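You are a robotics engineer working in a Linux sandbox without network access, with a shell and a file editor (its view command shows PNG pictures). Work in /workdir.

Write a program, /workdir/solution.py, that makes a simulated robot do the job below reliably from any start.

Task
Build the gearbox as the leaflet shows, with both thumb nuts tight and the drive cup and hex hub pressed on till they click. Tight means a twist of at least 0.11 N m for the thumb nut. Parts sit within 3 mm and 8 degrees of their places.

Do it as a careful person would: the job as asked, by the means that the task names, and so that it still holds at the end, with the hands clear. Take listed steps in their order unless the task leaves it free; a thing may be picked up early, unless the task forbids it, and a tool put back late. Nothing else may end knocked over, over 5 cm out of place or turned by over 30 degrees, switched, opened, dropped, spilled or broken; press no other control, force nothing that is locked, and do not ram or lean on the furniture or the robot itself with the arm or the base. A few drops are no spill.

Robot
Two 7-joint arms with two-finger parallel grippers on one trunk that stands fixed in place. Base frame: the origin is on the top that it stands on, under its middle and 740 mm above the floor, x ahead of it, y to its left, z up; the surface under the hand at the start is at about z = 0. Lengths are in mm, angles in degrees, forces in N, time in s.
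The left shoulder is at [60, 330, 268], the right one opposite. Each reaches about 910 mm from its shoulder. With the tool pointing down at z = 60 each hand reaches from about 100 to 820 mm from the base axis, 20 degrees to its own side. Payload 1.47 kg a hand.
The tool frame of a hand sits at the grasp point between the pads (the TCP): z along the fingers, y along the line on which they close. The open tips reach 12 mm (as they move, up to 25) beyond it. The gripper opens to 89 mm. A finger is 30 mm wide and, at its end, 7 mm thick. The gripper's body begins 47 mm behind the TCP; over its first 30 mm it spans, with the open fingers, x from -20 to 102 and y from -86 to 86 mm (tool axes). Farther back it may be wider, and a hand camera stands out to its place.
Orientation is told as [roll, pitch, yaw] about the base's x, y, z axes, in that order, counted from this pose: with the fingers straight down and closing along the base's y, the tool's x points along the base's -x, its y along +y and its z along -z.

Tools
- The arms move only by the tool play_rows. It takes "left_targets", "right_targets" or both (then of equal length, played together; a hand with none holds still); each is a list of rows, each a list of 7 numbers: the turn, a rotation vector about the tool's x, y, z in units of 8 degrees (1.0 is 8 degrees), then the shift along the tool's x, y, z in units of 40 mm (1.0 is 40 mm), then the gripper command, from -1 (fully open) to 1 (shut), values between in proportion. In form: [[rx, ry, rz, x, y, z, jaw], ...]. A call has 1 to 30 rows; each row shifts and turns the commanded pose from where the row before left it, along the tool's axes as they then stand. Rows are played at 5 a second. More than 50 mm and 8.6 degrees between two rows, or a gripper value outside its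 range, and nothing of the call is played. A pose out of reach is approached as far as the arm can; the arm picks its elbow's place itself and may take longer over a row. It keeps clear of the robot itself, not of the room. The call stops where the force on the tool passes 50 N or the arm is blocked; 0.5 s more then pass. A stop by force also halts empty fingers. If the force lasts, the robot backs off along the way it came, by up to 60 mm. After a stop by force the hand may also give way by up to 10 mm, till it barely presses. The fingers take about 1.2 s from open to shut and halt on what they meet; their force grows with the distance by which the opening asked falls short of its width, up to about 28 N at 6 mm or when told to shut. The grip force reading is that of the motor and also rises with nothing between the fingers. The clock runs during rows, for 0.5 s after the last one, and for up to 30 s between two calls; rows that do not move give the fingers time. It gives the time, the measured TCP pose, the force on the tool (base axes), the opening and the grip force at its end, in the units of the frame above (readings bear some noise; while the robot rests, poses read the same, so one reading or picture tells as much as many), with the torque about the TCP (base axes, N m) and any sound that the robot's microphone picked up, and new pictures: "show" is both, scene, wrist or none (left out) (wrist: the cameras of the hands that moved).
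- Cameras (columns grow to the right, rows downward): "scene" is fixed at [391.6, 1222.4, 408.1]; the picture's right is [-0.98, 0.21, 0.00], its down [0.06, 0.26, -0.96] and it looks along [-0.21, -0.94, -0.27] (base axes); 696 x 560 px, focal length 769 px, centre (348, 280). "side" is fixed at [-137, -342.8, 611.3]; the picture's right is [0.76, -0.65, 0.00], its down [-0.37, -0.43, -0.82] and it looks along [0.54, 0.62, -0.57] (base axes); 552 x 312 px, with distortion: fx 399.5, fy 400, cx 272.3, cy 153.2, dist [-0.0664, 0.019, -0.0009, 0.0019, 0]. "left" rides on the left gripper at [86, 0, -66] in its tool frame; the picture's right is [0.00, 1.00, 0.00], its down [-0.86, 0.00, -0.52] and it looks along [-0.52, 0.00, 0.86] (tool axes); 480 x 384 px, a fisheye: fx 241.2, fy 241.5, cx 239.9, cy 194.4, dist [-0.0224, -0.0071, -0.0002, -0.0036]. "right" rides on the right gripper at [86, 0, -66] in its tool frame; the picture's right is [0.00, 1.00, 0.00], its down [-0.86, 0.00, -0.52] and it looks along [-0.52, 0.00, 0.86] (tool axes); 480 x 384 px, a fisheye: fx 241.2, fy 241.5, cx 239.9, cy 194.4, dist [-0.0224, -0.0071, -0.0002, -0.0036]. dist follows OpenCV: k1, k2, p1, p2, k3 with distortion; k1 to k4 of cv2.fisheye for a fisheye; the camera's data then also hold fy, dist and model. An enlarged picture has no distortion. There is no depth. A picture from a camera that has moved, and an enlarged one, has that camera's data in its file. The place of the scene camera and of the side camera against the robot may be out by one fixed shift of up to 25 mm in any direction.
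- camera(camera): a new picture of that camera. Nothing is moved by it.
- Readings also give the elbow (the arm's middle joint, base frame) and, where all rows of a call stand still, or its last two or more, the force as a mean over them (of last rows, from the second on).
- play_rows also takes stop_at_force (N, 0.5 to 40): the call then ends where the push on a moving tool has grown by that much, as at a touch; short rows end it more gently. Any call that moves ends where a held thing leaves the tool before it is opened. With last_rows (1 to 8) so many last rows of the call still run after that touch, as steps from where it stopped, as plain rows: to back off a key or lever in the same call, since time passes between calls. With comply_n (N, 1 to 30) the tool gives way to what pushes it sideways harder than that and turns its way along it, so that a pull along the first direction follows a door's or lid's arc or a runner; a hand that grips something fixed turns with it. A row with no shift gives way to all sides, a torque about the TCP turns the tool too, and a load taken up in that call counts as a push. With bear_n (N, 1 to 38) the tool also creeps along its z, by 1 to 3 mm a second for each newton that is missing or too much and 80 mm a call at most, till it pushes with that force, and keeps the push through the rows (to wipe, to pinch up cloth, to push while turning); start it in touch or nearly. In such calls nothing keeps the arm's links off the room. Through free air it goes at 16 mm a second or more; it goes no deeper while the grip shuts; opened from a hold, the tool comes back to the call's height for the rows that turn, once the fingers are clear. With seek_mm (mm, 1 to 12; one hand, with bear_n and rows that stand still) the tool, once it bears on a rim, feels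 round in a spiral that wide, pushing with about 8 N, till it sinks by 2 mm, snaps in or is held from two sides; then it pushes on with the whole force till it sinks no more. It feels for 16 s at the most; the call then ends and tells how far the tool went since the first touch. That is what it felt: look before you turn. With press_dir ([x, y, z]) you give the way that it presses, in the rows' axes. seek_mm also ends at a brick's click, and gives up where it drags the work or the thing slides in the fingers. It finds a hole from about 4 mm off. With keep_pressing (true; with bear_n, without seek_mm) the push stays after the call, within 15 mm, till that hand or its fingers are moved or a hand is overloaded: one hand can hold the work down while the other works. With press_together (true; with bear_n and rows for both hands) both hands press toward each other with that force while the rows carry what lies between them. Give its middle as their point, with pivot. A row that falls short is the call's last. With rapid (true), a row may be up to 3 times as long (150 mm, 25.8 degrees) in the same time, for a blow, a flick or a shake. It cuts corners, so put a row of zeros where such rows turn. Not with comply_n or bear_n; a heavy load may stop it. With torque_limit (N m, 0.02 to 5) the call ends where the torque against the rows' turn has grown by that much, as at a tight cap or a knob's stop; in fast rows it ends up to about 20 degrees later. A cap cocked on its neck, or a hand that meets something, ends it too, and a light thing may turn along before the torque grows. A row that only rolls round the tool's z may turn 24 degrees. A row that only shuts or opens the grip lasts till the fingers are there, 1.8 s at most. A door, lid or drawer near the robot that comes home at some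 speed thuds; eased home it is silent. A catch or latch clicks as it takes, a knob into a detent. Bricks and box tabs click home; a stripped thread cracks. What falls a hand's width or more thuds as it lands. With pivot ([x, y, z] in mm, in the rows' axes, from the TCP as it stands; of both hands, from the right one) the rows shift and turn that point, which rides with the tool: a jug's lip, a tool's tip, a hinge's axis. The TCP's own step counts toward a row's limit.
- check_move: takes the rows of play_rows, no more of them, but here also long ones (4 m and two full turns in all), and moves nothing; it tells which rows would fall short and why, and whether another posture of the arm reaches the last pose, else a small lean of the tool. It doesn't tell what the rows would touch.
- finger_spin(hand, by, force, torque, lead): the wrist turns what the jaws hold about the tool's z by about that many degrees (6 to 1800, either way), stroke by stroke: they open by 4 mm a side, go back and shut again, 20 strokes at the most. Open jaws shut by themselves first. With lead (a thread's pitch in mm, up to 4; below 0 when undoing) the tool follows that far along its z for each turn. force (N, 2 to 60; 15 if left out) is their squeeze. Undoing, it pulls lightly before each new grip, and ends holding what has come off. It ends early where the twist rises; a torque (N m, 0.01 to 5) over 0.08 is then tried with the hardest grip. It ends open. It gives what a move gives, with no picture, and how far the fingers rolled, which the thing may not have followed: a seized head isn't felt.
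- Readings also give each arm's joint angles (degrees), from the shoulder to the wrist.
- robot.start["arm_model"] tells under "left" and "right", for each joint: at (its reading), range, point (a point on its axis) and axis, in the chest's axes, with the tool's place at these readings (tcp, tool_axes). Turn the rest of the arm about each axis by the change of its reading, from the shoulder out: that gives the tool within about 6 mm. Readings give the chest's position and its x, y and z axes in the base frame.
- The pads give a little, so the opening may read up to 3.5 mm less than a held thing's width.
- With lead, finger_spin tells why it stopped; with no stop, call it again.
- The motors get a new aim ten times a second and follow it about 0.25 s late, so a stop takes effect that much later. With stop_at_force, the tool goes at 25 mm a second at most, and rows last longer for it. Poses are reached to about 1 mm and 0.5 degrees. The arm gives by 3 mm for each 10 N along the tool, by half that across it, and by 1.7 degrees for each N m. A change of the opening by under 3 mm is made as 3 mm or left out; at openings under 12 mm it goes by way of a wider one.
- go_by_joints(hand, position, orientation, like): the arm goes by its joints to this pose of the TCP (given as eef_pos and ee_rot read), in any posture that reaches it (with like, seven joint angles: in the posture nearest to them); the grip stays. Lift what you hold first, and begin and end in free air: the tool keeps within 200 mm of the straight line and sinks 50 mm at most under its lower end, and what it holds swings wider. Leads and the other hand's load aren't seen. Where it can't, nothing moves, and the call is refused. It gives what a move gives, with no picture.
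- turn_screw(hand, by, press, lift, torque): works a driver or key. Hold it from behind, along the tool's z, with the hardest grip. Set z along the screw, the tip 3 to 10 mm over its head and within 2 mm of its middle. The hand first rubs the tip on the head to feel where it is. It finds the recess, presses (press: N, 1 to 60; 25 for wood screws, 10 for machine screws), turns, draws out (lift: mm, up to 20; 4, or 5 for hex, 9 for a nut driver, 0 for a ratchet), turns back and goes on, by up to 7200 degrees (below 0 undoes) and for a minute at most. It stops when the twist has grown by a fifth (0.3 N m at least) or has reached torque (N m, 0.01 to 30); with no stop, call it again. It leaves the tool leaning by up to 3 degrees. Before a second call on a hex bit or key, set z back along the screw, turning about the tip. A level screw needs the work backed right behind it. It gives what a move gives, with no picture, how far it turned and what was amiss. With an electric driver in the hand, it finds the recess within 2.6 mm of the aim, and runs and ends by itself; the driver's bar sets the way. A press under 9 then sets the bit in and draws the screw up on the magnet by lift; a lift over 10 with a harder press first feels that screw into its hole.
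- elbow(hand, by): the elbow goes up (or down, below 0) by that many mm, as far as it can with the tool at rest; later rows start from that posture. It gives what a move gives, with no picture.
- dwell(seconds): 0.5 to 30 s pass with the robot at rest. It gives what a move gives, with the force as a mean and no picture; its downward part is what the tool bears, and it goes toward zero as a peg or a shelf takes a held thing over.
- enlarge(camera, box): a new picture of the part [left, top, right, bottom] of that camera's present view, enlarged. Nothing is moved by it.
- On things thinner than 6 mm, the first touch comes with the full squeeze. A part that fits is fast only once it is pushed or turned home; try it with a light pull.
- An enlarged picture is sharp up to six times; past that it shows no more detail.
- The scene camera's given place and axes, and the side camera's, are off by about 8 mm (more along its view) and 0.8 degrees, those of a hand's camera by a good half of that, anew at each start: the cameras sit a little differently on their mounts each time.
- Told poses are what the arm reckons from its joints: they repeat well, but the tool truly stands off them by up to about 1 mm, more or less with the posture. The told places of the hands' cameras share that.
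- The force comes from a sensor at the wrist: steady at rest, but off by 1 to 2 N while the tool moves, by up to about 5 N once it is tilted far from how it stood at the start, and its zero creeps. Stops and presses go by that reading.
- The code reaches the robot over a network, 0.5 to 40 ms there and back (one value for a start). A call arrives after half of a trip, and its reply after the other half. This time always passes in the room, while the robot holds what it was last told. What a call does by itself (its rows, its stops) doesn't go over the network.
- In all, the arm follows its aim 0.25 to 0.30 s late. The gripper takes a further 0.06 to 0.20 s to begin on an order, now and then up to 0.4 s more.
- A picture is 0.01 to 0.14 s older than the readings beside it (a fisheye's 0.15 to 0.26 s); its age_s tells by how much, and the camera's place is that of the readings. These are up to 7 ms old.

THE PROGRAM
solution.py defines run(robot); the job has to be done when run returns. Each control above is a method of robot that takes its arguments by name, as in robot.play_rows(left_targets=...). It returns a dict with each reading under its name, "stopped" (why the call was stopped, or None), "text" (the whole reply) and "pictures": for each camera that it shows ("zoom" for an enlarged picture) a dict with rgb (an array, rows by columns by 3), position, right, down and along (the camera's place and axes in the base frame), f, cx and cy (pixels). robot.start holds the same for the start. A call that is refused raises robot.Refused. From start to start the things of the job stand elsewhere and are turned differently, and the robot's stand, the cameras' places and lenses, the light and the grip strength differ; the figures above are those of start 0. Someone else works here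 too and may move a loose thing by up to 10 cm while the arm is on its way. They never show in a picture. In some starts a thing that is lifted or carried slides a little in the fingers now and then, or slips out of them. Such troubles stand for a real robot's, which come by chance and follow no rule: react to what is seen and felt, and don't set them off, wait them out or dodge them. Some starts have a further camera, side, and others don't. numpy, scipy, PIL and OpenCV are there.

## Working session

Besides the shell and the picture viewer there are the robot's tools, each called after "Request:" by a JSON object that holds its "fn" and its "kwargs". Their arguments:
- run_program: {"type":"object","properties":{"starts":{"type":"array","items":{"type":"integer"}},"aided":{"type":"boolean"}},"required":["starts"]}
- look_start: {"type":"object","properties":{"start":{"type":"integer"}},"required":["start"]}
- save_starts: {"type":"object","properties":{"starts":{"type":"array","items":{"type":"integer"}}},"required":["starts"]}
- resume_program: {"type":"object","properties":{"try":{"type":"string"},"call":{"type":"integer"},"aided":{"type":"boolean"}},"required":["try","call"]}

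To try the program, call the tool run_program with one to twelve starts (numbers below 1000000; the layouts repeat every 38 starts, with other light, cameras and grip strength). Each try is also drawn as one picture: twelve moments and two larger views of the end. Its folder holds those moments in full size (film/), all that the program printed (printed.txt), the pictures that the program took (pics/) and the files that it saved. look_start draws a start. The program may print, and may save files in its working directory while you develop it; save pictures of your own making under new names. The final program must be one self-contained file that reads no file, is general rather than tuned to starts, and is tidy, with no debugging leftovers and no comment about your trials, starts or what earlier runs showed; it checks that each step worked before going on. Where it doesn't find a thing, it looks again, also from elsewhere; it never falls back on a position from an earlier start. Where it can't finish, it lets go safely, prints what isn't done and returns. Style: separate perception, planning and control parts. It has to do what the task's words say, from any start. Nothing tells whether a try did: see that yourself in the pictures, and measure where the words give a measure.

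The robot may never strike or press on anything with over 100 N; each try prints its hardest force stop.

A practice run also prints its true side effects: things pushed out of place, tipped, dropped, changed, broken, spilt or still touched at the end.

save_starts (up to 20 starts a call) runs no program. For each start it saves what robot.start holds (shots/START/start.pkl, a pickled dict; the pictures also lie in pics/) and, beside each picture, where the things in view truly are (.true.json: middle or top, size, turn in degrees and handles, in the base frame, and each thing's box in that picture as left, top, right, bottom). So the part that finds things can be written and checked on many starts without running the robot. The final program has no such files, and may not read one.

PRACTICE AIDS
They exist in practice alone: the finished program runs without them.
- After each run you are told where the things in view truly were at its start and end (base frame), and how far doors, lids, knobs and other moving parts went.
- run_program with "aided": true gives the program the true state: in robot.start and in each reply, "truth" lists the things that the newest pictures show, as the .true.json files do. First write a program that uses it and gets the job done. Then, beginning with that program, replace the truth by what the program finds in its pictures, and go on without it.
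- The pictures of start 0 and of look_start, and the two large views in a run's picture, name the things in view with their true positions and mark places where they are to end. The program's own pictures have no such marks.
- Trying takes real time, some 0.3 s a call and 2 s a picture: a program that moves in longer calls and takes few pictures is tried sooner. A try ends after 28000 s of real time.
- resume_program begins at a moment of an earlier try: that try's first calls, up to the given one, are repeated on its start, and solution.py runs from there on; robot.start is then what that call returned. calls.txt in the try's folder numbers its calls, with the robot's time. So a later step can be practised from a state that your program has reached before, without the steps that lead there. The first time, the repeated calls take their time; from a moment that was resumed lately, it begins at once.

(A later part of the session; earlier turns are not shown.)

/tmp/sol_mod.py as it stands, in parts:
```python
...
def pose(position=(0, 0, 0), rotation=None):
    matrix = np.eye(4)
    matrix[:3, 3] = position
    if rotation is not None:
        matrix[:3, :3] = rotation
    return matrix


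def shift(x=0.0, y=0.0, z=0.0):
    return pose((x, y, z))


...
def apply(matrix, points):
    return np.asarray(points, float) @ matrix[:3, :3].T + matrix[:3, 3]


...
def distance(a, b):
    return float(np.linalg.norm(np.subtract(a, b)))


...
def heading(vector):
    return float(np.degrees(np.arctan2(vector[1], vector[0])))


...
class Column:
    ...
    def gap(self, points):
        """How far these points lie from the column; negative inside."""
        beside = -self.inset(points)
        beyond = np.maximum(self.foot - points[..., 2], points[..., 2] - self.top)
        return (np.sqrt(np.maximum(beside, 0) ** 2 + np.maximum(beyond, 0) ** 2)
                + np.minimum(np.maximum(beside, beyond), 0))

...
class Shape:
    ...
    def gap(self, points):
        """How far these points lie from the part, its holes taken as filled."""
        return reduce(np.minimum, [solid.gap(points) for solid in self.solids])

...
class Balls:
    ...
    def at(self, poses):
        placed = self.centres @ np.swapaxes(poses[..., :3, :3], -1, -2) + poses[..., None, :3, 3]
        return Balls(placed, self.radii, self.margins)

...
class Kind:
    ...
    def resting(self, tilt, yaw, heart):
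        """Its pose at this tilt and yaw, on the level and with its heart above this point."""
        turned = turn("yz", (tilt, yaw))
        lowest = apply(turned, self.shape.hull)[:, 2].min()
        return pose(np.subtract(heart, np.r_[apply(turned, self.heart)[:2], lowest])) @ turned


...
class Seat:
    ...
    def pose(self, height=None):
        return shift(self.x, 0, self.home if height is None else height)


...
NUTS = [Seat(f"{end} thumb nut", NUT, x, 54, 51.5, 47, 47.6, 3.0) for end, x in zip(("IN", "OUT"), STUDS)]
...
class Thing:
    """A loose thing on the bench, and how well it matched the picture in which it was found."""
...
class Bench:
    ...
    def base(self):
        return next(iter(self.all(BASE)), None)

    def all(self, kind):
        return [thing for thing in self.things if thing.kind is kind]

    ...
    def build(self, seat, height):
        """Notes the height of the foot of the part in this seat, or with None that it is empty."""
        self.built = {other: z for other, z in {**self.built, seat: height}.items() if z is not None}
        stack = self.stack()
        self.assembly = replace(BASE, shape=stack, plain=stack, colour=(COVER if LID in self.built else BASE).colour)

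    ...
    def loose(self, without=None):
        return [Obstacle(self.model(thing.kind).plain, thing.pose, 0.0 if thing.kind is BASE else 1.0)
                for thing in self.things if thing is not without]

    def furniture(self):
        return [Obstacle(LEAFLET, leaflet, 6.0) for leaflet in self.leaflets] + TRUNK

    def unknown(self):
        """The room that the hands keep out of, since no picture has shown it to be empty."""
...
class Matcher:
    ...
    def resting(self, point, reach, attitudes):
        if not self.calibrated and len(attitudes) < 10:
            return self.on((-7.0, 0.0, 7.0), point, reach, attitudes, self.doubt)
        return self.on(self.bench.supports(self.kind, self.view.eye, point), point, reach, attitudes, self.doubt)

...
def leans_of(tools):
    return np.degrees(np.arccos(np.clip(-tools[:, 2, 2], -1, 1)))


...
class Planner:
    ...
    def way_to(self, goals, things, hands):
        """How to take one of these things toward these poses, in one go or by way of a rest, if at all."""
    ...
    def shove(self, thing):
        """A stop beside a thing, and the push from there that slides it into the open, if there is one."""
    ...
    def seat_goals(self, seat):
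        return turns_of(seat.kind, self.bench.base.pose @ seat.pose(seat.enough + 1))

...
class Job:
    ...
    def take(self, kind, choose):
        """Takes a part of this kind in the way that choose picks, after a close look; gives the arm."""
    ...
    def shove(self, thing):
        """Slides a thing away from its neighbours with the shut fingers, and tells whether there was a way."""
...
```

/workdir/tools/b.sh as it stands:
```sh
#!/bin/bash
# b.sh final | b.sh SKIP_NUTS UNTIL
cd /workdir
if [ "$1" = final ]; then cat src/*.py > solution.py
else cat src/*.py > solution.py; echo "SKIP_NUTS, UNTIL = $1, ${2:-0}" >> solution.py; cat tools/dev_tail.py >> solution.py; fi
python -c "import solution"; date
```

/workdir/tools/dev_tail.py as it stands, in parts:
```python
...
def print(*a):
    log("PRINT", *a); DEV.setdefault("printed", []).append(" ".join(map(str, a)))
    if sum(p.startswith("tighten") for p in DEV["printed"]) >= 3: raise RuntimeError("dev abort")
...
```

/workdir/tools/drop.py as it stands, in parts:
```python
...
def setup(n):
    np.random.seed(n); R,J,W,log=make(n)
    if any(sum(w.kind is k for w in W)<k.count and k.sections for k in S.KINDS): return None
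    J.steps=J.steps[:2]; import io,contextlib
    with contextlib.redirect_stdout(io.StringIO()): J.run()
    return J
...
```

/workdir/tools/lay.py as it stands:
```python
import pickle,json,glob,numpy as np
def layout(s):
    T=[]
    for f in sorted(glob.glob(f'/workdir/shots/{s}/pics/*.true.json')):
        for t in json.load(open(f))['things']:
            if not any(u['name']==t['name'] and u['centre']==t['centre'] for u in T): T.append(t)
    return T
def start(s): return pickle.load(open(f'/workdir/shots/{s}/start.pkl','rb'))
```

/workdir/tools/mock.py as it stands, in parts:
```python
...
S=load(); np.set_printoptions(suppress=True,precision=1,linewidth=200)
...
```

```bash
cd /workdir && cat > tools/near.py <<'EOF'
"""Parts close to an arm's stand: is there a take or a shove?"""
import sys; sys.path.insert(0,'/workdir/tools')
from drop import *
n=int(sys.argv[1]); J=setup(n); B=J.bench; rng=np.random.default_rng(int(sys.argv[3]) if len(sys.argv)>3 else 0); P=J.planner
sh=J.arms['right'].kinematics.shoulder; print('shoulder',sh)
for seat in S.SEATS:
    t=min(B.all(seat.kind),key=lambda t:S.distance(t.pose[:3,3],B.base.pose[:3,3])); B.things.remove(t)
    if seat in (S.NUTS[0],*S.CAPS):
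      for _ in range(int(sys.argv[2])):
        while True:
            r=rng.uniform(80,115); a=np.radians(rng.uniform(-75,75)); p=sh*(1,1,0)+r*np.array([np.cos(a),np.sin(a),0])
            tilt=rng.choice(seat.kind.rests); Q=seat.kind.resting(tilt,rng.uniform(0,360),p); Q=S.shift(*(p-S.apply(Q,seat.kind.heart))[:2])@Q
            pts=S.apply(Q,seat.kind.flesh)
            if min(o.gap(pts,99).min() for o in B.loose()+B.furniture()+B.unknown())>8 and np.linalg.norm((pts-sh)[:,:2],axis=1).min()>70: break
        d=S.Thing(seat.kind,Q); B.things.append(d); t0=time.time()
        tr=P.way_to(P.seat_goals(seat),[d],P.hands); res=tr and f'take {tr.take.hand} lean {S.leans_of(tr.take.at.tool[None])[0]:.0f} st {tr.take.straight}'
        if not tr:
            st,push=P.shove(d); res='STUCK'
            if st:
                d.pose=push@Q; ok=P.way_to(P.seat_goals(seat),[d],P.hands); res=f'shove {st.hand} {push[:2,3]} lean {S.leans_of(st.at.tool[None])[0]:.0f} then {bool(ok)}'
        print(seat.kind.name,f'r{r:.0f} a{np.degrees(a):.0f} t{tilt:.0f} h{S.heading(Q[:3,2]):.0f}',res,f'{time.time()-t0:.0f}s',flush=True)
        B.things.remove(d)
    B.build(seat,seat.home)
EOF
(timeout 500 python tools/near.py 12 8 1 > /tmp/n1.txt 2>&1 & timeout 500 python tools/near.py 32 8 2 > /tmp/n2.txt 2>&1; wait); cat /tmp/n1.txt /tmp/n2.txt
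```

```text
shoulder [  59.8 -330.   268. ]
thumb nut r98 a68 t0 h0 take right lean 30 st 0.0 1s
thumb nut r91 a-12 t0 h0 STUCK 9s
thumb nut r94 a7 t0 h0 shove right [-15.8  89.6] lean 30 then True 9s
thumb nut r99 a-26 t0 h0 take right lean 30 st 0.0 1s
thumb nut r91 a-7 t90 h145 STUCK 19s
thumb nut r87 a-36 t0 h0 STUCK 8s
thumb nut r90 a-2 t0 h0 STUCK 9s
thumb nut r105 a6 t90 h100 take right lean 30 st 0.0 4s
drive cup r86 a70 t90 h42 shove right [-85.5  31.1] lean 30 then True 17s
drive cup r102 a42 t90 h-139 take right lean 30 st 0.0 3s
drive cup r112 a-69 t180 h165 take right lean 60 st 75.0 4s
drive cup r82 a21 t90 h-53 STUCK 16s
drive cup r101 a-36 t90 h-177 take right lean 45 st 0.0 4s
drive cup r98 a38 t180 h53 take left lean 60 st 0.0 3s
drive cup r109 a27 t180 h69 take left lean 60 st 0.0 3s
drive cup r108 a-46 t180 h29 take right lean 60 st 75.0 4s
hex hub r110 a54 t180 h170 take left lean 60 st 0.0 2s
hex hub r90 a-74 t180 h-128 take right lean 60 st 0.0 1s
hex hub r105 a50 t180 h77 take left lean 60 st 0.0 1s
hex hub r102 a46 t0 h0 take right lean 30 st 0.0 0s
hex hub r85 a-3 t88 h152 STUCK 11s
hex hub r101 a-71 t180 h-118 take right lean 60 st 75.0 1s
hex hub r112 a49 t88 h-122 take right lean 32 st 0.0 2s
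hex hub r89 a40 t180 h76 take left lean 60 st 0.0 1s
shoulder [  59.9 -330.   267.8]
thumb nut r89 a-30 t180 h33 STUCK 8s
thumb nut r101 a34 t90 h68 take left lean 60 st 0.0 1s
thumb nut r82 a-34 t0 h0 STUCK 8s
thumb nut r85 a-10 t180 h-119 STUCK 9s
thumb nut r95 a20 t90 h-114 shove right [-10.6  60.1] lean 60 then True 21s
thumb nut r112 a-4 t90 h-110 shove right [ 18.  -31.2] lean 30 then False 34s
thumb nut r104 a52 t0 h0 take right lean 30 st 0.0 1s
thumb nut r94 a2 t90 h-50 shove right [-15.8  89.6] lean 60 then True 20s
drive cup r95 a59 t90 h-139 take right lean 30 st 0.0 3s
drive cup r109 a-0 t0 h0 take right lean 30 st 75.0 1s
drive cup r109 a-17 t90 h-9 STUCK 15s
drive cup r101 a40 t180 h71 take right lean 30 st 75.0 2s
drive cup r96 a-2 t180 h-137 take right lean 30 st 0.0 2s
drive cup r98 a66 t180 h-153 take right lean 30 st 75.0 2s
drive cup r102 a1 t180 h-13 take right lean 30 st 75.0 2s
drive cup r88 a28 t180 h15 take right lean 30 st 0.0 2s
hex hub r90 a64 t88 h-78 shove right [-46.7  39.2] lean 30 then False 18s
hex hub r96 a-27 t0 h0 STUCK 5s
hex hub r93 a4 t0 h0 take right lean 30 st 0.0 0s
hex hub r85 a-44 t180 h109 STUCK 4s
hex hub r101 a-32 t88 h-33 STUCK 9s
hex hub r96 a25 t180 h-48 take left lean 60 st 0.0 1s
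hex hub r93 a-8 t0 h0 take right lean 30 st 0.0 0s
hex hub r109 a7 t88 h146 take left lean 60 st 0.0 2s
```

```bash
cd /workdir && cat > /tmp/rs.py <<'EOF'
import sys; sys.path.insert(0,'/workdir/tools')
from lay import *
import numpy as np
out=[]
for n in range(38):
    for t in layout(n):
        if t['name'] in ('thumb nut','drive cup','hex hub','skate bearing','input gear','output gear','cluster gear','gearbox cover','gearbox base'):
            for sy in (-330,330):
                d=np.array(t['centre'][:2])-(60,sy); r=np.linalg.norm(d)
                if r<135: out.append((round(r),n,t['name'],round(np.degrees(np.arctan2(d[1]*-np.sign(sy),d[0]))),round(t['tilt']),sy))
for o in sorted(out): print(o)
EOF
python /tmp/rs.py
```

```text
(85, 32, 'thumb nut', 74, 0, -330)
(94, 26, 'hex hub', -76, 88, -330)
(96, 19, 'input gear', 59, 0, -330)
(98, 12, 'drive cup', -59, 90, -330)
(101, 3, 'skate bearing', 53, 0, 330)
(106, 27, 'hex hub', -23, 88, -330)
(108, 16, 'drive cup', -43, 90, 330)
(108, 21, 'thumb nut', 19, 0, -330)
(112, 0, 'drive cup', -4, 90, 330)
(112, 5, 'input gear', -38, 0, -330)
(114, 10, 'skate bearing', 1, 0, 330)
(116, 31, 'cluster gear', 36, 0, 330)
(118, 9, 'thumb nut', 16, 0, -330)
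(121, 7, 'output gear', 21, 0, -330)
(124, 10, 'skate bearing', 20, 0, 330)
(125, 18, 'cluster gear', 55, 0, 330)
(126, 8, 'output gear', 44, 0, -330)
(126, 33, 'output gear', 30, 0, 330)
(126, 36, 'cluster gear', 79, 0, -330)
(127, 2, 'thumb nut', 91, 0, -330)
(129, 23, 'skate bearing', -1, 0, 330)
(130, 3, 'skate bearing', 38, 0, 330)
(132, 17, 'thumb nut', -10, 0, -330)
(133, 35, 'skate bearing', 40, 0, 330)
(134, 4, 'output gear', 37, 0, -330)
```

```bash
cd /workdir && mkdir -p old/ctx10 && cp src/*.py old/ctx10/ && tools/b.sh 1 0
```

```text
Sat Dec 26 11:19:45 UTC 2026
```

Request:
{"fn": "run_program", "kwargs": {"starts": [164,184]}}

```text
start 164: the program ran to its end; ended at 1106 s after 712 calls; force stops 0; side effects: none; picture: runs/034_start164/film.png
truly, at the start (base frame, mm): gearbox base middle [120.0, 36.0, 27.0], turned 84.0 degrees; skate bearing middle [234.0, 62.0, 17.0], turned -90.0 degrees; skate bearing middle [234.0, 20.0, 17.0], turned -90.0 degrees; skate bearing middle [234.0, -22.0, 17.0], turned -90.0 degrees; skate bearing middle [276.0, 62.0, 17.0], turned -90.0 degrees; skate bearing middle [276.0, 20.0, 17.0], turned -90.0 degrees; skate bearing middle [276.0, -22.0, 17.0], turned -90.0 degrees; input gear middle [205.0, -180.0, 28.0], turned 139.0 degrees; cluster gear middle [351.0, -72.0, 21.0], turned -170.0 degrees; output gear middle [414.0, -355.0, 28.0], turned -72.0 degrees; gearbox cover middle [439.0, -62.0, 16.0], turned 99.0 degrees; thumb nut middle [262.0, -175.0, 7.0], turned -171.0 degrees; thumb nut middle [422.0, -442.0, 7.0], turned -92.0 degrees; drive cup middle [110.0, -414.0, 8.0], turned 17.0 degrees; hex hub middle [278.0, -508.0, 8.0], turned -154.0 degrees; leaflet middle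 [628.0, -233.0, 133.0], turned -89.0 degrees
truly, at the end (base frame, mm): gearbox base middle [444.0, -133.0, 27.0], turned 96.0 degrees; skate bearing middle [448.0, -167.0, 41.0], turned -147.0 degrees; skate bearing middle [445.0, -137.0, 41.0], turned -84.0 degrees; skate bearing middle [441.0, -105.0, 41.0], turned -73.0 degrees; skate bearing middle [448.0, -168.0, 9.0], turned -55.0 degrees; skate bearing middle [445.0, -137.0, 9.0], turned -38.0 degrees; skate bearing middle [441.0, -105.0, 9.0], turned -8.0 degrees; input gear middle [448.0, -168.0, 33.0], turned 57.0 degrees; cluster gear middle [445.0, -137.0, 26.0], turned -89.0 degrees; output gear middle [441.0, -105.0, 33.0], turned -112.0 degrees; gearbox cover middle [444.0, -133.0, 26.0], turned 97.0 degrees; thumb nut middle [452.0, -196.0, 54.0], turned -138.0 degrees; thumb nut middle [437.0, -71.0, 54.0], turned -61.0 degrees; drive cup middle [448.0, -168.0, 58.0], turned -92.0 degrees; hex hub middle [441.0, -105.0, 57.0], turned 60.0 degrees; shock body middle [300.0, 470.0, 75.0], turned -90.0 degrees
1734s 712 calls; 11 troubles; fit the hex hub: the hex hub does not stand in its place The gearbox is built.

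start 184: the program ran to its end; ended at 835 s after 558 calls; force stops 0; side effects: none; picture: runs/034_start184/film.png
truly, at the start (base frame, mm): gearbox base middle [318.0, 202.0, 27.0], turned -138.0 degrees; skate bearing middle [159.0, 221.0, 17.0], turned -126.0 degrees; skate bearing middle [134.0, 187.0, 17.0], turned -126.0 degrees; skate bearing middle [109.0, 153.0, 17.0], turned -126.0 degrees; skate bearing middle [193.0, 196.0, 17.0], turned -126.0 degrees; skate bearing middle [168.0, 162.0, 17.0], turned -126.0 degrees; skate bearing middle [143.0, 128.0, 17.0], turned -126.0 degrees; input gear middle [385.0, -234.0, 28.0], turned -47.0 degrees; cluster gear middle [410.0, -114.0, 21.0], turned -57.0 degrees; output gear middle [323.0, -247.0, 28.0], turned 112.0 degrees; gearbox cover middle [347.0, 362.0, 16.0], turned -170.0 degrees; thumb nut middle [84.0, -248.0, 7.0], turned 53.0 degrees; thumb nut middle [306.0, -11.0, 7.0], turned 135.0 degrees; drive cup middle [375.0, 58.0, 8.0], turned 166.0 degrees; hex hub middle [451.0, -46.0, 8.0], turned 110.0 degrees; rod end middle [360.0, 480.0, 27.0], turned -90.0 degrees
truly, at the end (base frame, mm): gearbox base middle [318.0, 205.0, 27.0], turned -136.0 degrees; skate bearing middle [298.0, 186.0, 9.0], turned 145.0 degrees; skate bearing middle [343.0, 229.0, 41.0], turned -92.0 degrees; skate bearing middle [298.0, 186.0, 41.0], turned -171.0 degrees; skate bearing middle [343.0, 229.0, 9.0], turned -127.0 degrees; skate bearing middle [320.0, 208.0, 9.0], turned -127.0 degrees; skate bearing middle [321.0, 207.0, 41.0], turned -64.0 degrees; input gear middle [343.0, 229.0, 33.0], turned -2.0 degrees; cluster gear middle [320.0, 208.0, 26.0], turned -55.0 degrees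; output gear middle [298.0, 186.0, 33.0], turned 159.0 degrees; gearbox cover middle [319.0, 205.0, 26.0], turned -136.0 degrees; thumb nut middle [273.0, 162.0, 54.0], turned -24.0 degrees; thumb nut middle [364.0, 249.0, 54.0], turned 103.0 degrees; drive cup middle [343.0, 229.0, 58.0], turned -18.0 degrees; hex hub middle [298.0, 186.0, 57.0], turned -136.0 degrees; shock body middle [300.0, 670.0, 75.0], turned -90.0 degrees
1331s 558 calls; 6 troubles; fit the drive cup: a move of the right arm was refused: it found no way there; nothing moved The gearbox is built.
```

```bash
cd /workdir; ls runs | tail -3; grep -n "PRINT\|REFUSED" runs/034_start164/log.txt | cut -c1-200; echo; grep -n "PRINT\|REFUSED" runs/034_start184/log.txt | cut -c1-260; cat tools/lg.sh
```

```text
033_start146
034_start164
034_start184
73:[  84   137s] PRINT bring the base within both hands' reach: the base left the fingers
122:[ 135   248s] PRINT fit the IN bearing in the base: the bearing left the fingers
213:[ 220   403s] PRINT fit the cluster gear: the fingers shut to 0.0 mm on the cluster gear
220:[ 228   413s] PRINT fit the cluster gear: the cluster gear is not where it was
523:[ 518  1183s] PRINT fit the hex hub: the hex hub does not stand in its place
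566:[ 570  1349s] PRINT fit the hex hub: the hex hub does not stand in its place
580:[ 586  1406s] PRINT fit the hex hub: the hex hub left the fingers
594:[ 602  1437s] PRINT fit the hex hub: the fingers met something on the way to the hex hub
605:[ 613  1464s] PRINT fit the hex hub: the fingers met something on the way to the hex hub
615:[ 624  1490s] PRINT fit the hex hub: the hex hub is not where it was
655:[ 672  1613s] PRINT fit the hex hub: the hex hub does not stand in its place
696:[ 712  1734s] PRINT The gearbox is built.

199:[ 197   359s] PRINT fit the cover: the fingers met something on the way to the cover
206:[ 205   370s] PRINT fit the cover: the cover is not where it was
304:[ 308   665s] PRINT the OUT thumb nut did not go in
326:[ 329   711s] PRINT the OUT thumb nut did not go in
354:[ 356   767s] PRINT the OUT thumb nut did not go in
477:[ 472  1055s] REFUSED go_by_joints {'hand': 'right', 'position': [334.10037051279045, 204.4643726021401, 148.3392714749097], 'orientation': [-1.2792220136031298, 60.59413575836396, -106.37090860117733], 'like': [52.307358982988745, 27.27962831563909, 0.0, 
478:[ 472  1055s] PRINT fit the drive cup: a move of the right arm was refused: it found no way there; nothing moved
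568:[ 558  1331s] PRINT The gearbox is built.
#!/bin/bash
# lg.sh run [from] [to] : the log without the moves; with a 4th argument, with them
awk -v a=${2:-0} -v b=${3:-99999} -v m=${4:-0} '{n=substr($0,2,4)+0} n>=a&&n<=b&&(m||$0!~/s\]     /)&&$0!~/s\] DONE/' /workdir/runs/$1/log.txt | sed -E 's/^\[ *([0-9]+) +([0-9]+)s\]/\1/; s/ +/ /g; s/\[ /[/g; s/ \]/]/g; s/stop_at_force/saf/; s/\. /.0 /g; s/; the comm.*//' | cut -c1-170
```

```bash
cd /workdir && tools/lg.sh 034_start164 484 712 1 | cut -c1-150 | grep -v "go_by" | head -170
```

```text
484 play_ r 19 {'saf': 5} [270.3 -491.3 26.9] [0.1 -1.8 115.8] w 30.4 F [0.1 -0.9 -0.4] Tz 0.01 5s 
485 play_ r 1 [270.2 -491.2 26.7] [0.1 -1.8 115.8] w 19.2 F [0.1 -0.9 -0.1] Tz 0.01 2s 
486 play_ r 6 [270.6 -491.1 102.1] [0.1 -1.8 115.8] w 19.2 F [0.1 -0.8 -0.2] Tz 0.0 2s 
489 play_ r 15 {'saf': 4} [440.4 -76.1 37.8] [0.1 -2.3 -90.3] w 19.2 F [0.0 -0.6 -0.2] Tz 0.01 4s 
490 play_ r 6 {'saf': 3} [440.2 -76.1 27.6] [0.1 -2.3 -90.3] w 19.2 F [0.0 -0.6 -0.2] Tz 0.01 2s 
491 play_ r 1 [440.1 -76.1 27.6] [0.1 -2.3 -90.3] w 26.0 F [0.0 -0.6 -0.2] Tz 0.0 1s 
492 play_ r 6 [439.9 -76.2 101.8] [0.1 -2.3 -90.3] w 26.0 F [-0.2 -0.8 -0.2] Tz 0.0 1s 
493 play_ r 1 [439.9 -76.2 101.7] [0.1 -2.3 -90.3] w 30.8 F [-0.1 -0.8 -0.2] Tz 0.0 1s 
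496 measure hex hub r 0.76 [440.5 -44.8 7.9] t88.3 h-90.6 moved [0.2 0.5 2.]
496 close_on the hex hub right [440.2 -75.3 29.7] lean 58 cost 2.9
497 play_ r 17 {'saf': 5} [440.5 -75.5 29.5] [-0.2 58.3 -90.7] w 30.8 F [0.1 -1.4 -0.4] Tz 0.02 4s 
498 play_ r 1 [440.4 -75.4 29.4] [-0.2 58.3 -90.7] w 19.6 F [0.3 -1.5 -0.3] Tz 0.03 1s 
499 play_ r 6 [440.3 -75.0 104.3] [-0.2 58.4 -90.7] w 19.6 F [0.3 -1.4 -0.4] Tz 0.02 3s 
502 load hex hub 0.66 raw/used [-0.2 0.9 -0.8] [-0.4 0.6 -0.6] 0.3
503 measure base r 0.67 [381.1 38.7 -0.6] t0.1 h60.2 moved [0.2 -0.0 -0.3]
504 play_ r 3 [416.8 60.8 162.5] [-0.1 -29.8 164.8] w 18.4 F [0.0 -1.2 0.3] Tz -0.13 2s 
505 play_ r 15 {'saf': 6.0} [417.1 60.7 94.5] [0.0 -29.9 164.9] w 18.4 F [0.1 -1.2 0.3] Tz -0.12 6s 
506 play_ r 7 {'saf': 6.0} [417.0 61.8 85.1] [0.0 -29.9 164.9] w 18.4 F [-0.8 -1.6 2.1] Tz -0.12 9s stopped in row 7 (right hand): FORCE; the 
506 lower hex hub True foot 54.6
507 play_ r 1 [416.4 61.1 84.9] [0.0 -29.9 164.9] w 26.0 F [0.0 -1.2 0.3] Tz -0.12 4s 
508 play_ r 6 [416.7 60.7 159.9] [-0.2 -29.8 164.9] w 26.0 F [0.1 -1.1 0.3] Tz -0.12 2s 
509 measure base r 0.67 [381.6 39.0 -0.7] t0.2 h60.2 moved [0.4 0.3 -0.1]
510 seated hex hub None 0.18 [3.5 0.9 45.6] t0.1
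513 measure base r 0.61 [382.4 38.9 -0.] t0.1 h60.4 moved [0.8 -0.1 0.7]
514 seated hex hub None 0.15 [-2.5 7.0 54.8] t0.0
517 measure base r 0.72 [382.4 38.5 -0.1] t1.0 h60.1 moved [0.1 -0.4 -0.1]
518 seated hex hub None 0.19 [0.8 1.1 44.6] t0.2
518 PRINT fit the hex hub: the hex hub does not stand in its place
522 identify hex hub r [387.9 -3.4] 0.50 [361.2 14.9 68.7] t179.2 h-176.3 cpu 1
523 identify hex hub r [462.7 21.5] 0.67 [481.6 11.2 7.9] t88.3 h137.5 cpu 1
524 play_ r 1 [323.1 60.8 183.] [0.0 0.1 -20.] w 31.2 F [-0.1 -0.7 -0.3] Tz 0.0 1s 
527 measure hex hub r 0.59 [481.5 11.3 7.6] t87.3 h137.0 moved [-0.0 0.0 -0.3]
527 close_on the hex hub right [468.5 23.5 32.6] lean 27 cost 1.6
528 play_ r 17 {'saf': 5} [469.5 23.1 32.6] [0.1 27.3 137.2] w 31.2 F [-0.4 -0.3 -0.4] Tz 0.07 3s 
529 play_ r 1 [469.5 23.0 32.6] [0.1 27.3 137.2] w 19.6 F [-0.4 -0.3 -0.5] Tz 0.07 1s 
530 play_ r 6 [468.9 23.2 107.9] [0.1 27.3 137.2] w 19.6 F [-0.2 -0.2 -0.8] Tz 0.05 2s 
533 load hex hub 0.53 raw/used [0.7 -0.1 -0.1] [0.4 -0.1 0.2] 0.8
534 measure base r 0.65 [381.2 41.0 -0.9] t0.7 h60.1 moved [-1.3 2.4 -0.8]
535 play_ r 2 [472.1 -63.8 200.5] [-1.5 -59.1 121.4] w 19.6 F [0.3 -1.8 0.] Tz -0.13 2s 
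538 load hex hub 0.50 raw/used [1.4 -0.8 -1.1] [0.3 -0.5 -0.] 0.1
539 measure base r 0.66 [377.6 48.7 -0.4] t0.5 h69.9 moved [-3.6 7.7 0.4]
540 measure base r 0.66 [377.5 48.7 -0.4] t0.3 h69.9 moved [-0.1 0.0 0.]
541 play_ r 3 [374.3 73.7 200.1] [0.2 -60.3 -15.4] w 19.6 F [-0.4 -0.1 -1.3] Tz 0.08 3s 
544 load hex hub 0.54 raw/used [0.2 0.6 -0.6] [-0.3 0.3 -0.2] 1.5
545 measure base r 0.19 [367.3 38.4 -0.] t0.2 h68.9 moved [-10.2 -10.3 0.4]
547 identify base r [352.1 61.4] 0.35 - cpu 4
551 identify base r [391.3 18.6] 0.73 [413.0 5.5 -0.4] t0.2 h134.0 cpu 4
554 load hex hub 0.56 raw/used [0.1 0.2 -0.] [0.1 0.1 0.] 0.4
555 measure base r 0.67 [412.7 7.0 -0.3] t0.8 h134.1 moved [-0.3 1.4 0.1]
556 play_ r 7 [402.9 8.3 151.3] [-2.3 -59.9 122.] w 18.8 F [0.0 -1.7 0.3] Tz -0.15 4s 
557 play_ r 15 {'saf': 6.0} [403.0 7.6 82.9] [-2.3 -60.0 122.] w 18.8 F [0.2 -1.7 0.4] Tz -0.13 8s 
558 play_ r 7 {'saf': 6.0} [403.2 8.4 74.] [-2.4 -60.0 122.2] w 18.8 F [-0.2 -1.3 2.9] Tz -0.15 10s stopped in row 7 (right hand): FORCE; the 
558 lower hex hub True foot 55.6
559 play_ r 1 [403.1 7.8 73.4] [-2.4 -60.1 122.1] w 26.4 F [0.0 -1.7 0.3] Tz -0.14 4s 
560 play_ r 6 [403.1 7.8 148.] [-2.4 -60.1 122.1] w 26.4 F [0.0 -1.7 0.3] Tz -0.15 4s 
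561 measure base r 0.60 [413.4 6.0 -0.2] t0.4 h133.8 moved [0.7 -1.0 0.]
562 seated hex hub None 0.24 [-0.5 -2.1 45.1] t0.2
565 measure base r 0.66 [413.6 4.7 -0.1] t0.1 h134.2 moved [0.2 -1.2 0.1]
566 seated hex hub None 0.25 [-4.0 -1.2 44.2] t0.2
569 measure base r 0.61 [414.1 5.4 -0.3] t0.4 h134.0 moved [0.5 0.6 -0.2]
570 seated hex hub None 0.16 [0.4 -0.4 53.3] t0.1
570 PRINT fit the hex hub: the hex hub does not stand in its place
571 play_ r 3 [355.2 27.9 182.6] [-0.1 -0.1 -20.2] w 26.4 F [0.0 -0.3 0.2] Tz 0.0 1s 
574 identify hex hub r [462.1 -32.1] 0.56 [429.6 -14.6 67.] t176.8 h93.2 cpu 1
575 identify hex hub r [412.2 10.1] 0.48 [389.5 20.5 50.9] t88.0 h-72.6 cpu 2
576 identify hex hub r [419.9 -5.3] 0.52 [389.5 20.6 50.9] t88.2 h-73.8 cpu 2
577 identify hex hub r [354.7 23.5] 0.21 - cpu 1
578 play_ r 1 [355.0 27.9 182.3] [-0.2 0.0 -20.1] w 26.4 F [-0.2 -0.6 -0.2] Tz 0.0 2s 
579 play_ r 4 [419.4 -9.5 155.3] [2.7 1.8 -30.1] w 26.4 F [-0.3 -0.5 0.] Tz 0.0 1s 
581 measure hex hub r 0.53 [430.3 -14.7 67.2] t175.5 h116.5 moved [0.7 -0.1 0.2]
581 close_on the hex hub right [420.4 -9.6 80.9] lean 5 cost 0.4
582 play_ r 17 {'saf': 5} [420.7 -10.2 80.5] [2.3 3.7 -29.9] w 26.4 F [-0.1 -0.5 0.1] Tz 0.0 4s 
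583 play_ r 1 [420.7 -10.1 80.8] [2.3 3.7 -29.9] w 14.8 F [-0.5 -0.6 0.7] Tz 0.0 4s 
584 play_ r 6 [420.6 -9.7 155.9] [2.2 3.8 -29.9] w 14.0 F [-0.2 -0.7 -3.3] Tz -0.01 11s 
586 PRINT fit the hex hub: the hex hub left the fingers
587 play_ r 4 [384.3 -68.0 182.8] [0.1 0.0 -59.9] w 0.0 F [-0.2 -0.4 -0.1] Tz 0.0 1s 
590 identify hex hub r [399.6 -126.6] 0.22 - cpu 1
591 identify hex hub r [401.5 -143.8] 0.44 [397.3 -157.9 7.3] t86.3 h18.6 cpu 1
592 identify hex hub r [518.4 -69.1] 0.24 - cpu 1
593 identify hex hub r [445.6 -124.6] 0.18 - cpu 1
594 play_ l 1 [225.1 616.4 349.3] [0.1 -0.1 -119.9] w 30.8 F [0.0 0.0 0.4] Tz -0.01 2s 
601 measure hex hub l 0.59 [395.1 -154.1 9.4] t78.4 h16.0 moved [-2.2 3.8 2.2]
601 close_on the hex hub left [414.5 -148.5 37.3] lean 33 cost 1.5
602 play_ l 18 {'saf': 5} [415.2 -147.6 77.6] [0.1 33.5 15.9] w 30.8 F [-0.5 -1.1 -0.9] Tz -0.07 8s stopped in row 12 (left hand): FORCE; the 
602 PRINT fit the hex hub: the fingers met something on the way to the hex hub
603 play_ l 1 [414.8 -148.8 78.8] [0.1 33.5 15.9] w 38.0 F [-0.3 -1.3 -0.2] Tz -0.1 2s 
604 play_ l 6 [414.3 -147.9 153.4] [0.1 33.5 15.9] w 38.0 F [-0.4 -1.0 -0.1] Tz -0.07 2s 
605 play_ r 1 [225.1 -615.8 350.4] [0.0 -0.1 120.1] w 30.8 F [-0.1 -0.3 -0.1] Tz 0.0 1s 
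612 measure hex hub r 0.48 [398.2 -153.0 10.7] t77.5 h18.6 moved [3.1 1.1 1.2]
612 close_on the hex hub right [415.1 -140.9 38.1] lean 35 cost 2.0
613 play_ r 17 {'saf': 5} [414.4 -141.0 76.] [-17.4 31.0 6.2] w 30.8 F [-0.4 -0.5 0.1] Tz -0.05 6s stopped in row 11 (right hand): FORCE; the 
613 PRINT fit the hex hub: the fingers met something on the way to the hex hub
614 play_ r 1 [414.4 -141.0 75.9] [-17.4 31.0 6.2] w 38.0 F [-0.5 -0.4 0.3] Tz -0.04 1s 
615 play_ r 6 [414.2 -141.1 151.2] [-17.4 31.0 6.2] w 38.0 F [-0.4 -0.6 0.] Tz -0.06 2s 
616 play_ r 1 [414.1 -141.1 151.] [-17.4 31.0 6.1] w 30.8 F [-0.5 -0.6 0.] Tz -0.06 2s 
619 measure hex hub r 0.14 [397.6 -143.4 7.9] t88.0 h13.7 moved [-0.6 9.6 -2.8]
621 identify hex hub r [408.8 -57.1] 0.24 - cpu 1
622 identify hex hub r [431.1 -178.] 0.18 - cpu 1
623 identify hex hub r [278.5 52.7] 0.15 - cpu 1
624 identify hex hub r [239.4 11.8] 0.11 - cpu 1
624 PRINT fit the hex hub: the hex hub is not where it was
628 identify hex hub r [433.8 -181.3] 0.39 - cpu 1
629 identify hex hub r [238.3 12.3] 0.12 - cpu 1
630 identify hex hub r [280.5 12.3] 0.14 - cpu 1
631 identify hex hub r [280.5 52.5] 0.16 - cpu 1
635 identify hex hub r [449.0 -143.6] 0.36 - cpu 2
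636 identify hex hub r [331.7 206.6] 0.63 [315.1 231.1 7.9] t88.0 h-5.9 cpu 1
637 play_ l 1 [224.7 616.7 349.6] [0.0 -0.1 -119.8] w 30.8 F [-0.1 -0.2 0.3] Tz -0.01 3s 
645 measure hex hub l 0.83 [313.3 229.6 7.] t89.5 h-5.4 moved [-1.9 -1.5 -0.9]
645 close_on the hex hub left [332.1 227.9 31.3] lean 30 cost 1.5
646 play_ l 17 {'saf': 5} [331.4 228.0 31.2] [-0.1 -29.3 174.7] w 30.8 F [-0.4 -1.0 0.] Tz -0.07 3s 
647 play_ l 1 [331.3 228.0 31.2] [-0.1 -29.3 174.7] w 19.6 F [-0.2 -0.9 0.] Tz -0.06 1s 
648 play_ l 6 [331.9 227.9 106.] [-0.1 -29.3 174.7] w 19.6 F [0.0 -0.8 -0.1] Tz -0.06 2s 
651 load hex hub 0.70 raw/used [-0.2 -0.8 -0.6] [-0.6 -0.5 0.1] 0.1
652 measure base l 0.16 [406.8 0.3 -0.] t0.0 h135.3 moved [-7.3 -5.1 0.3]
654 identify base l [439.2 -141.6] 0.68 [439.9 -133.9 -0.7] t1.2 h96.6 cpu 4
657 load hex hub 0.61 raw/used [-0.3 0.1 -0.5] [-0.8 0.0 0.3] 0.1
658 measure base l 0.77 [441.2 -134.0 -0.] t0.1 h96.7 moved [1.3 -0.1 0.7]
659 play_ l 15 {'saf': 6.0} [437.5 -79.5 84.2] [0.0 60.2 90.] w 19.6 F [-1.5 -3.2 0.4] Tz 0.17 9s 
660 play_ l 7 {'saf': 6.0} [437.3 -80.6 73.8] [0.1 60.2 90.1] w 19.6 F [-1.6 -3.4 1.1] Tz 0.17 10s stopped in row 7 (left hand): FORCE; the c 
660 lower hex hub True foot 54.1
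661 play_ l 1 [437.1 -79.2 73.6] [0.1 60.2 90.1] w 26.0 F [-1.2 -3.3 0.4] Tz 0.13 6s 
662 play_ l 6 [437.2 -79.6 149.4] [0.0 60.2 90.1] w 26.0 F [-1.1 -3.4 0.8] Tz 0.14 3s 
663 measure base l 0.73 [441.2 -134.2 0.2] t0.0 h96.5 moved [0.0 -0.2 0.2]
664 seated hex hub None 0.25 [0.1 1.2 57.2] t0.0
667 measure base l 0.74 [441.8 -133.6 -0.4] t0.3 h97.0 moved [0.6 0.6 -0.6]
668 seated hex hub None 0.19 [-0.8 -2.3 46.4] t0.0
671 measure base l 0.74 [442.9 -134.0 -0.6] t0.9 h96.9 moved [1.1 -0.4 -0.3]
672 seated hex hub None 0.19 [5.4 -0.7 44.4] t0.1
672 PRINT fit the hex hub: the hex hub does not stand in its place
676 identify hex hub l [490.4 -127.7] 0.67 [481.1 -139.6 50.8] t84.9 h167.0 cpu 1
677 play_ l 1 [383.6 -155.0 182.7] [0.0 0.0 20.] w 31.2 F [0.0 -0.2 0.3] Tz -0.01 2s 
680 measure hex hub l 0.83 [483.0 -139.9 48.5] t84.5 h168.2 moved [1.9 -0.2 -2.3]
680 close_on the hex hub left [466.6 -136.4 74.4] lean 24 cost 1.3
681 play_ l 17 {'saf': 5} [466.9 -136.3 74.] [-0.2 -24.4 -11.9] w 30.8 F [-0.4 0.0 0.7] Tz -0.02 3s 
682 play_ l 1 [466.9 -136.3 73.9] [-0.2 -24.4 -11.9] w 19.6 F [-0.4 -0.2 0.9] Tz -0.01 2s 
683 play_ l 6 [467.3 -136.3 149.6] [-0.2 -24.4 -11.9] w 19.6 F [-0.6 -0.3 0.8] Tz 0.01 3s 
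686 load hex hub 0.75 raw/used [0.3 -0.3 -0.3] [0.2 -0.2 -0.1] 0.3
687 measure base l 0.81 [441.2 -134.0 0.] t0.2 h96.6 moved [-1.6 -0.0 0.7]
688 play_ l 15 {'saf': 6.0} [437.4 -79.8 83.1] [-1.3 59.5 89.1] w 19.6 F [-1.4 -3.6 0.5] Tz 0.16 8s 
689 play_ l 7 {'saf': 6.0} [437.7 -80.6 74.2] [-0.8 59.8 89.4] w 19.6 F [-1.8 -3.3 2.2] Tz 0.13 9s stopped in row 7 (left hand): FORCE; the c 
689 lower hex hub True foot 55.5
690 play_ l 1 [437.8 -80.3 74.] [-0.8 59.8 89.4] w 26.0 F [-1.5 -3.4 0.6] Tz 0.17 3s 
691 play_ l 6 [437.3 -80.5 148.4] [-0.9 59.8 89.3] w 26.0 F [-1.5 -3.1 0.2] Tz 0.18 2s 
692 measure base l 0.71 [441.4 -134.4 0.2] t0.0 h96.5 moved [0.2 -0.4 0.2]
693 seated hex hub 61.44 0.55 [-0.0 -0.7 61.4] t0.2
696 measure base l 0.76 [441.8 -133.7 -0.4] t0.2 h97.0 moved [0.4 0.7 -0.5]
697 seated hex hub 57.21 0.42 [-0.1 -0.7 57.2] t0.5
697 STEP press the hex hub home
698 play_ l 1 [430.0 -142.9 139.8] [-0.2 -18.0 79.9] w 0.0 F [0.1 0.4 0.4] Tz -0.02 1s 
701 measure base l 0.74 [441.3 -133.7 0.1] t0.1 h96.9 moved [-0.5 0.0 0.4]
702 play_ l 14 {'saf': 4} [437.2 -102.8 107.5] [0.0 -0.2 134.9] w 0.0 F [-0.2 -0.1 0.5] Tz -0.01 3s 
703 play_ l 9 {'saf': 4} [438.1 -103.0 105.5] [0.0 -0.2 134.9] w 0.0 F [-0.5 0.3 1.2] Tz 0.0 7s stopped in row 5 (left hand): FORCE; the c 
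704 play_ l 8 {'bear_n': 15} [438.8 -104.7 97.4] [0.0 0.4 134.9] w 0.0 F [-2.0 1.9 13.2] Tz -0.01 11s 
705 play_ l 8 {'bear_n': 25} [440.6 -106.1 92.9] [0.0 0.6 134.9] w 0.0 F [-4.1 4.3 23.6] Tz -0.01 15s ['heard: snap']
706 play_ l 7 [437.6 -102.4 136.8] [0.1 0.1 134.9] w 0.0 F [-0.1 0.1 0.3] Tz -0.01 6s 
707 play_ l 1 [437.6 -102.4 136.7] [0.1 0.1 134.9] w 40.0 F [-0.2 -0.1 0.5] Tz -0.02 1s 
708 measure base l 0.74 [444.6 -137.1 0.2] t0.4 h96.6 moved [3.3 -3.4 0.2]
709 seated hex hub 45.65 0.64 [-0.1 0.1 45.6] t0.2
709 STEP take the hands away
712 PRINT The gearbox is built.
```

```bash
cd /workdir && cat tools/ov.py; python tools/ov.py 034_start164 4 400 496 502 503 509 510 514 518 522 523 533 538 544
```

```text
import sys,glob,cv2,numpy as np
run=sys.argv[1]; cols=int(sys.argv[2]); size=int(sys.argv[3])
fs=[f for a in sys.argv[4:] for f in sorted(glob.glob(f'/workdir/runs/{run}/ov/{int(a):04d}_*'))]
ims=[]
for f in fs:
    i=cv2.imread(f); s=size/max(i.shape[:2]); i=cv2.resize(i,None,fx=s,fy=s,interpolation=cv2.INTER_AREA)
    i=np.pad(i,((0,size-i.shape[0]),(0,size-i.shape[1]),(0,0))); cv2.putText(i,f.split('/')[-1][:-4],(4,16),0,0.5,(0,255,255),1); ims.append(i)
while len(ims)%cols: ims.append(np.zeros_like(ims[0]))
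cv2.imwrite('/workdir/v/a.png',np.vstack([np.hstack(ims[k:k+cols]) for k in range(0,len(ims),cols)]))
```

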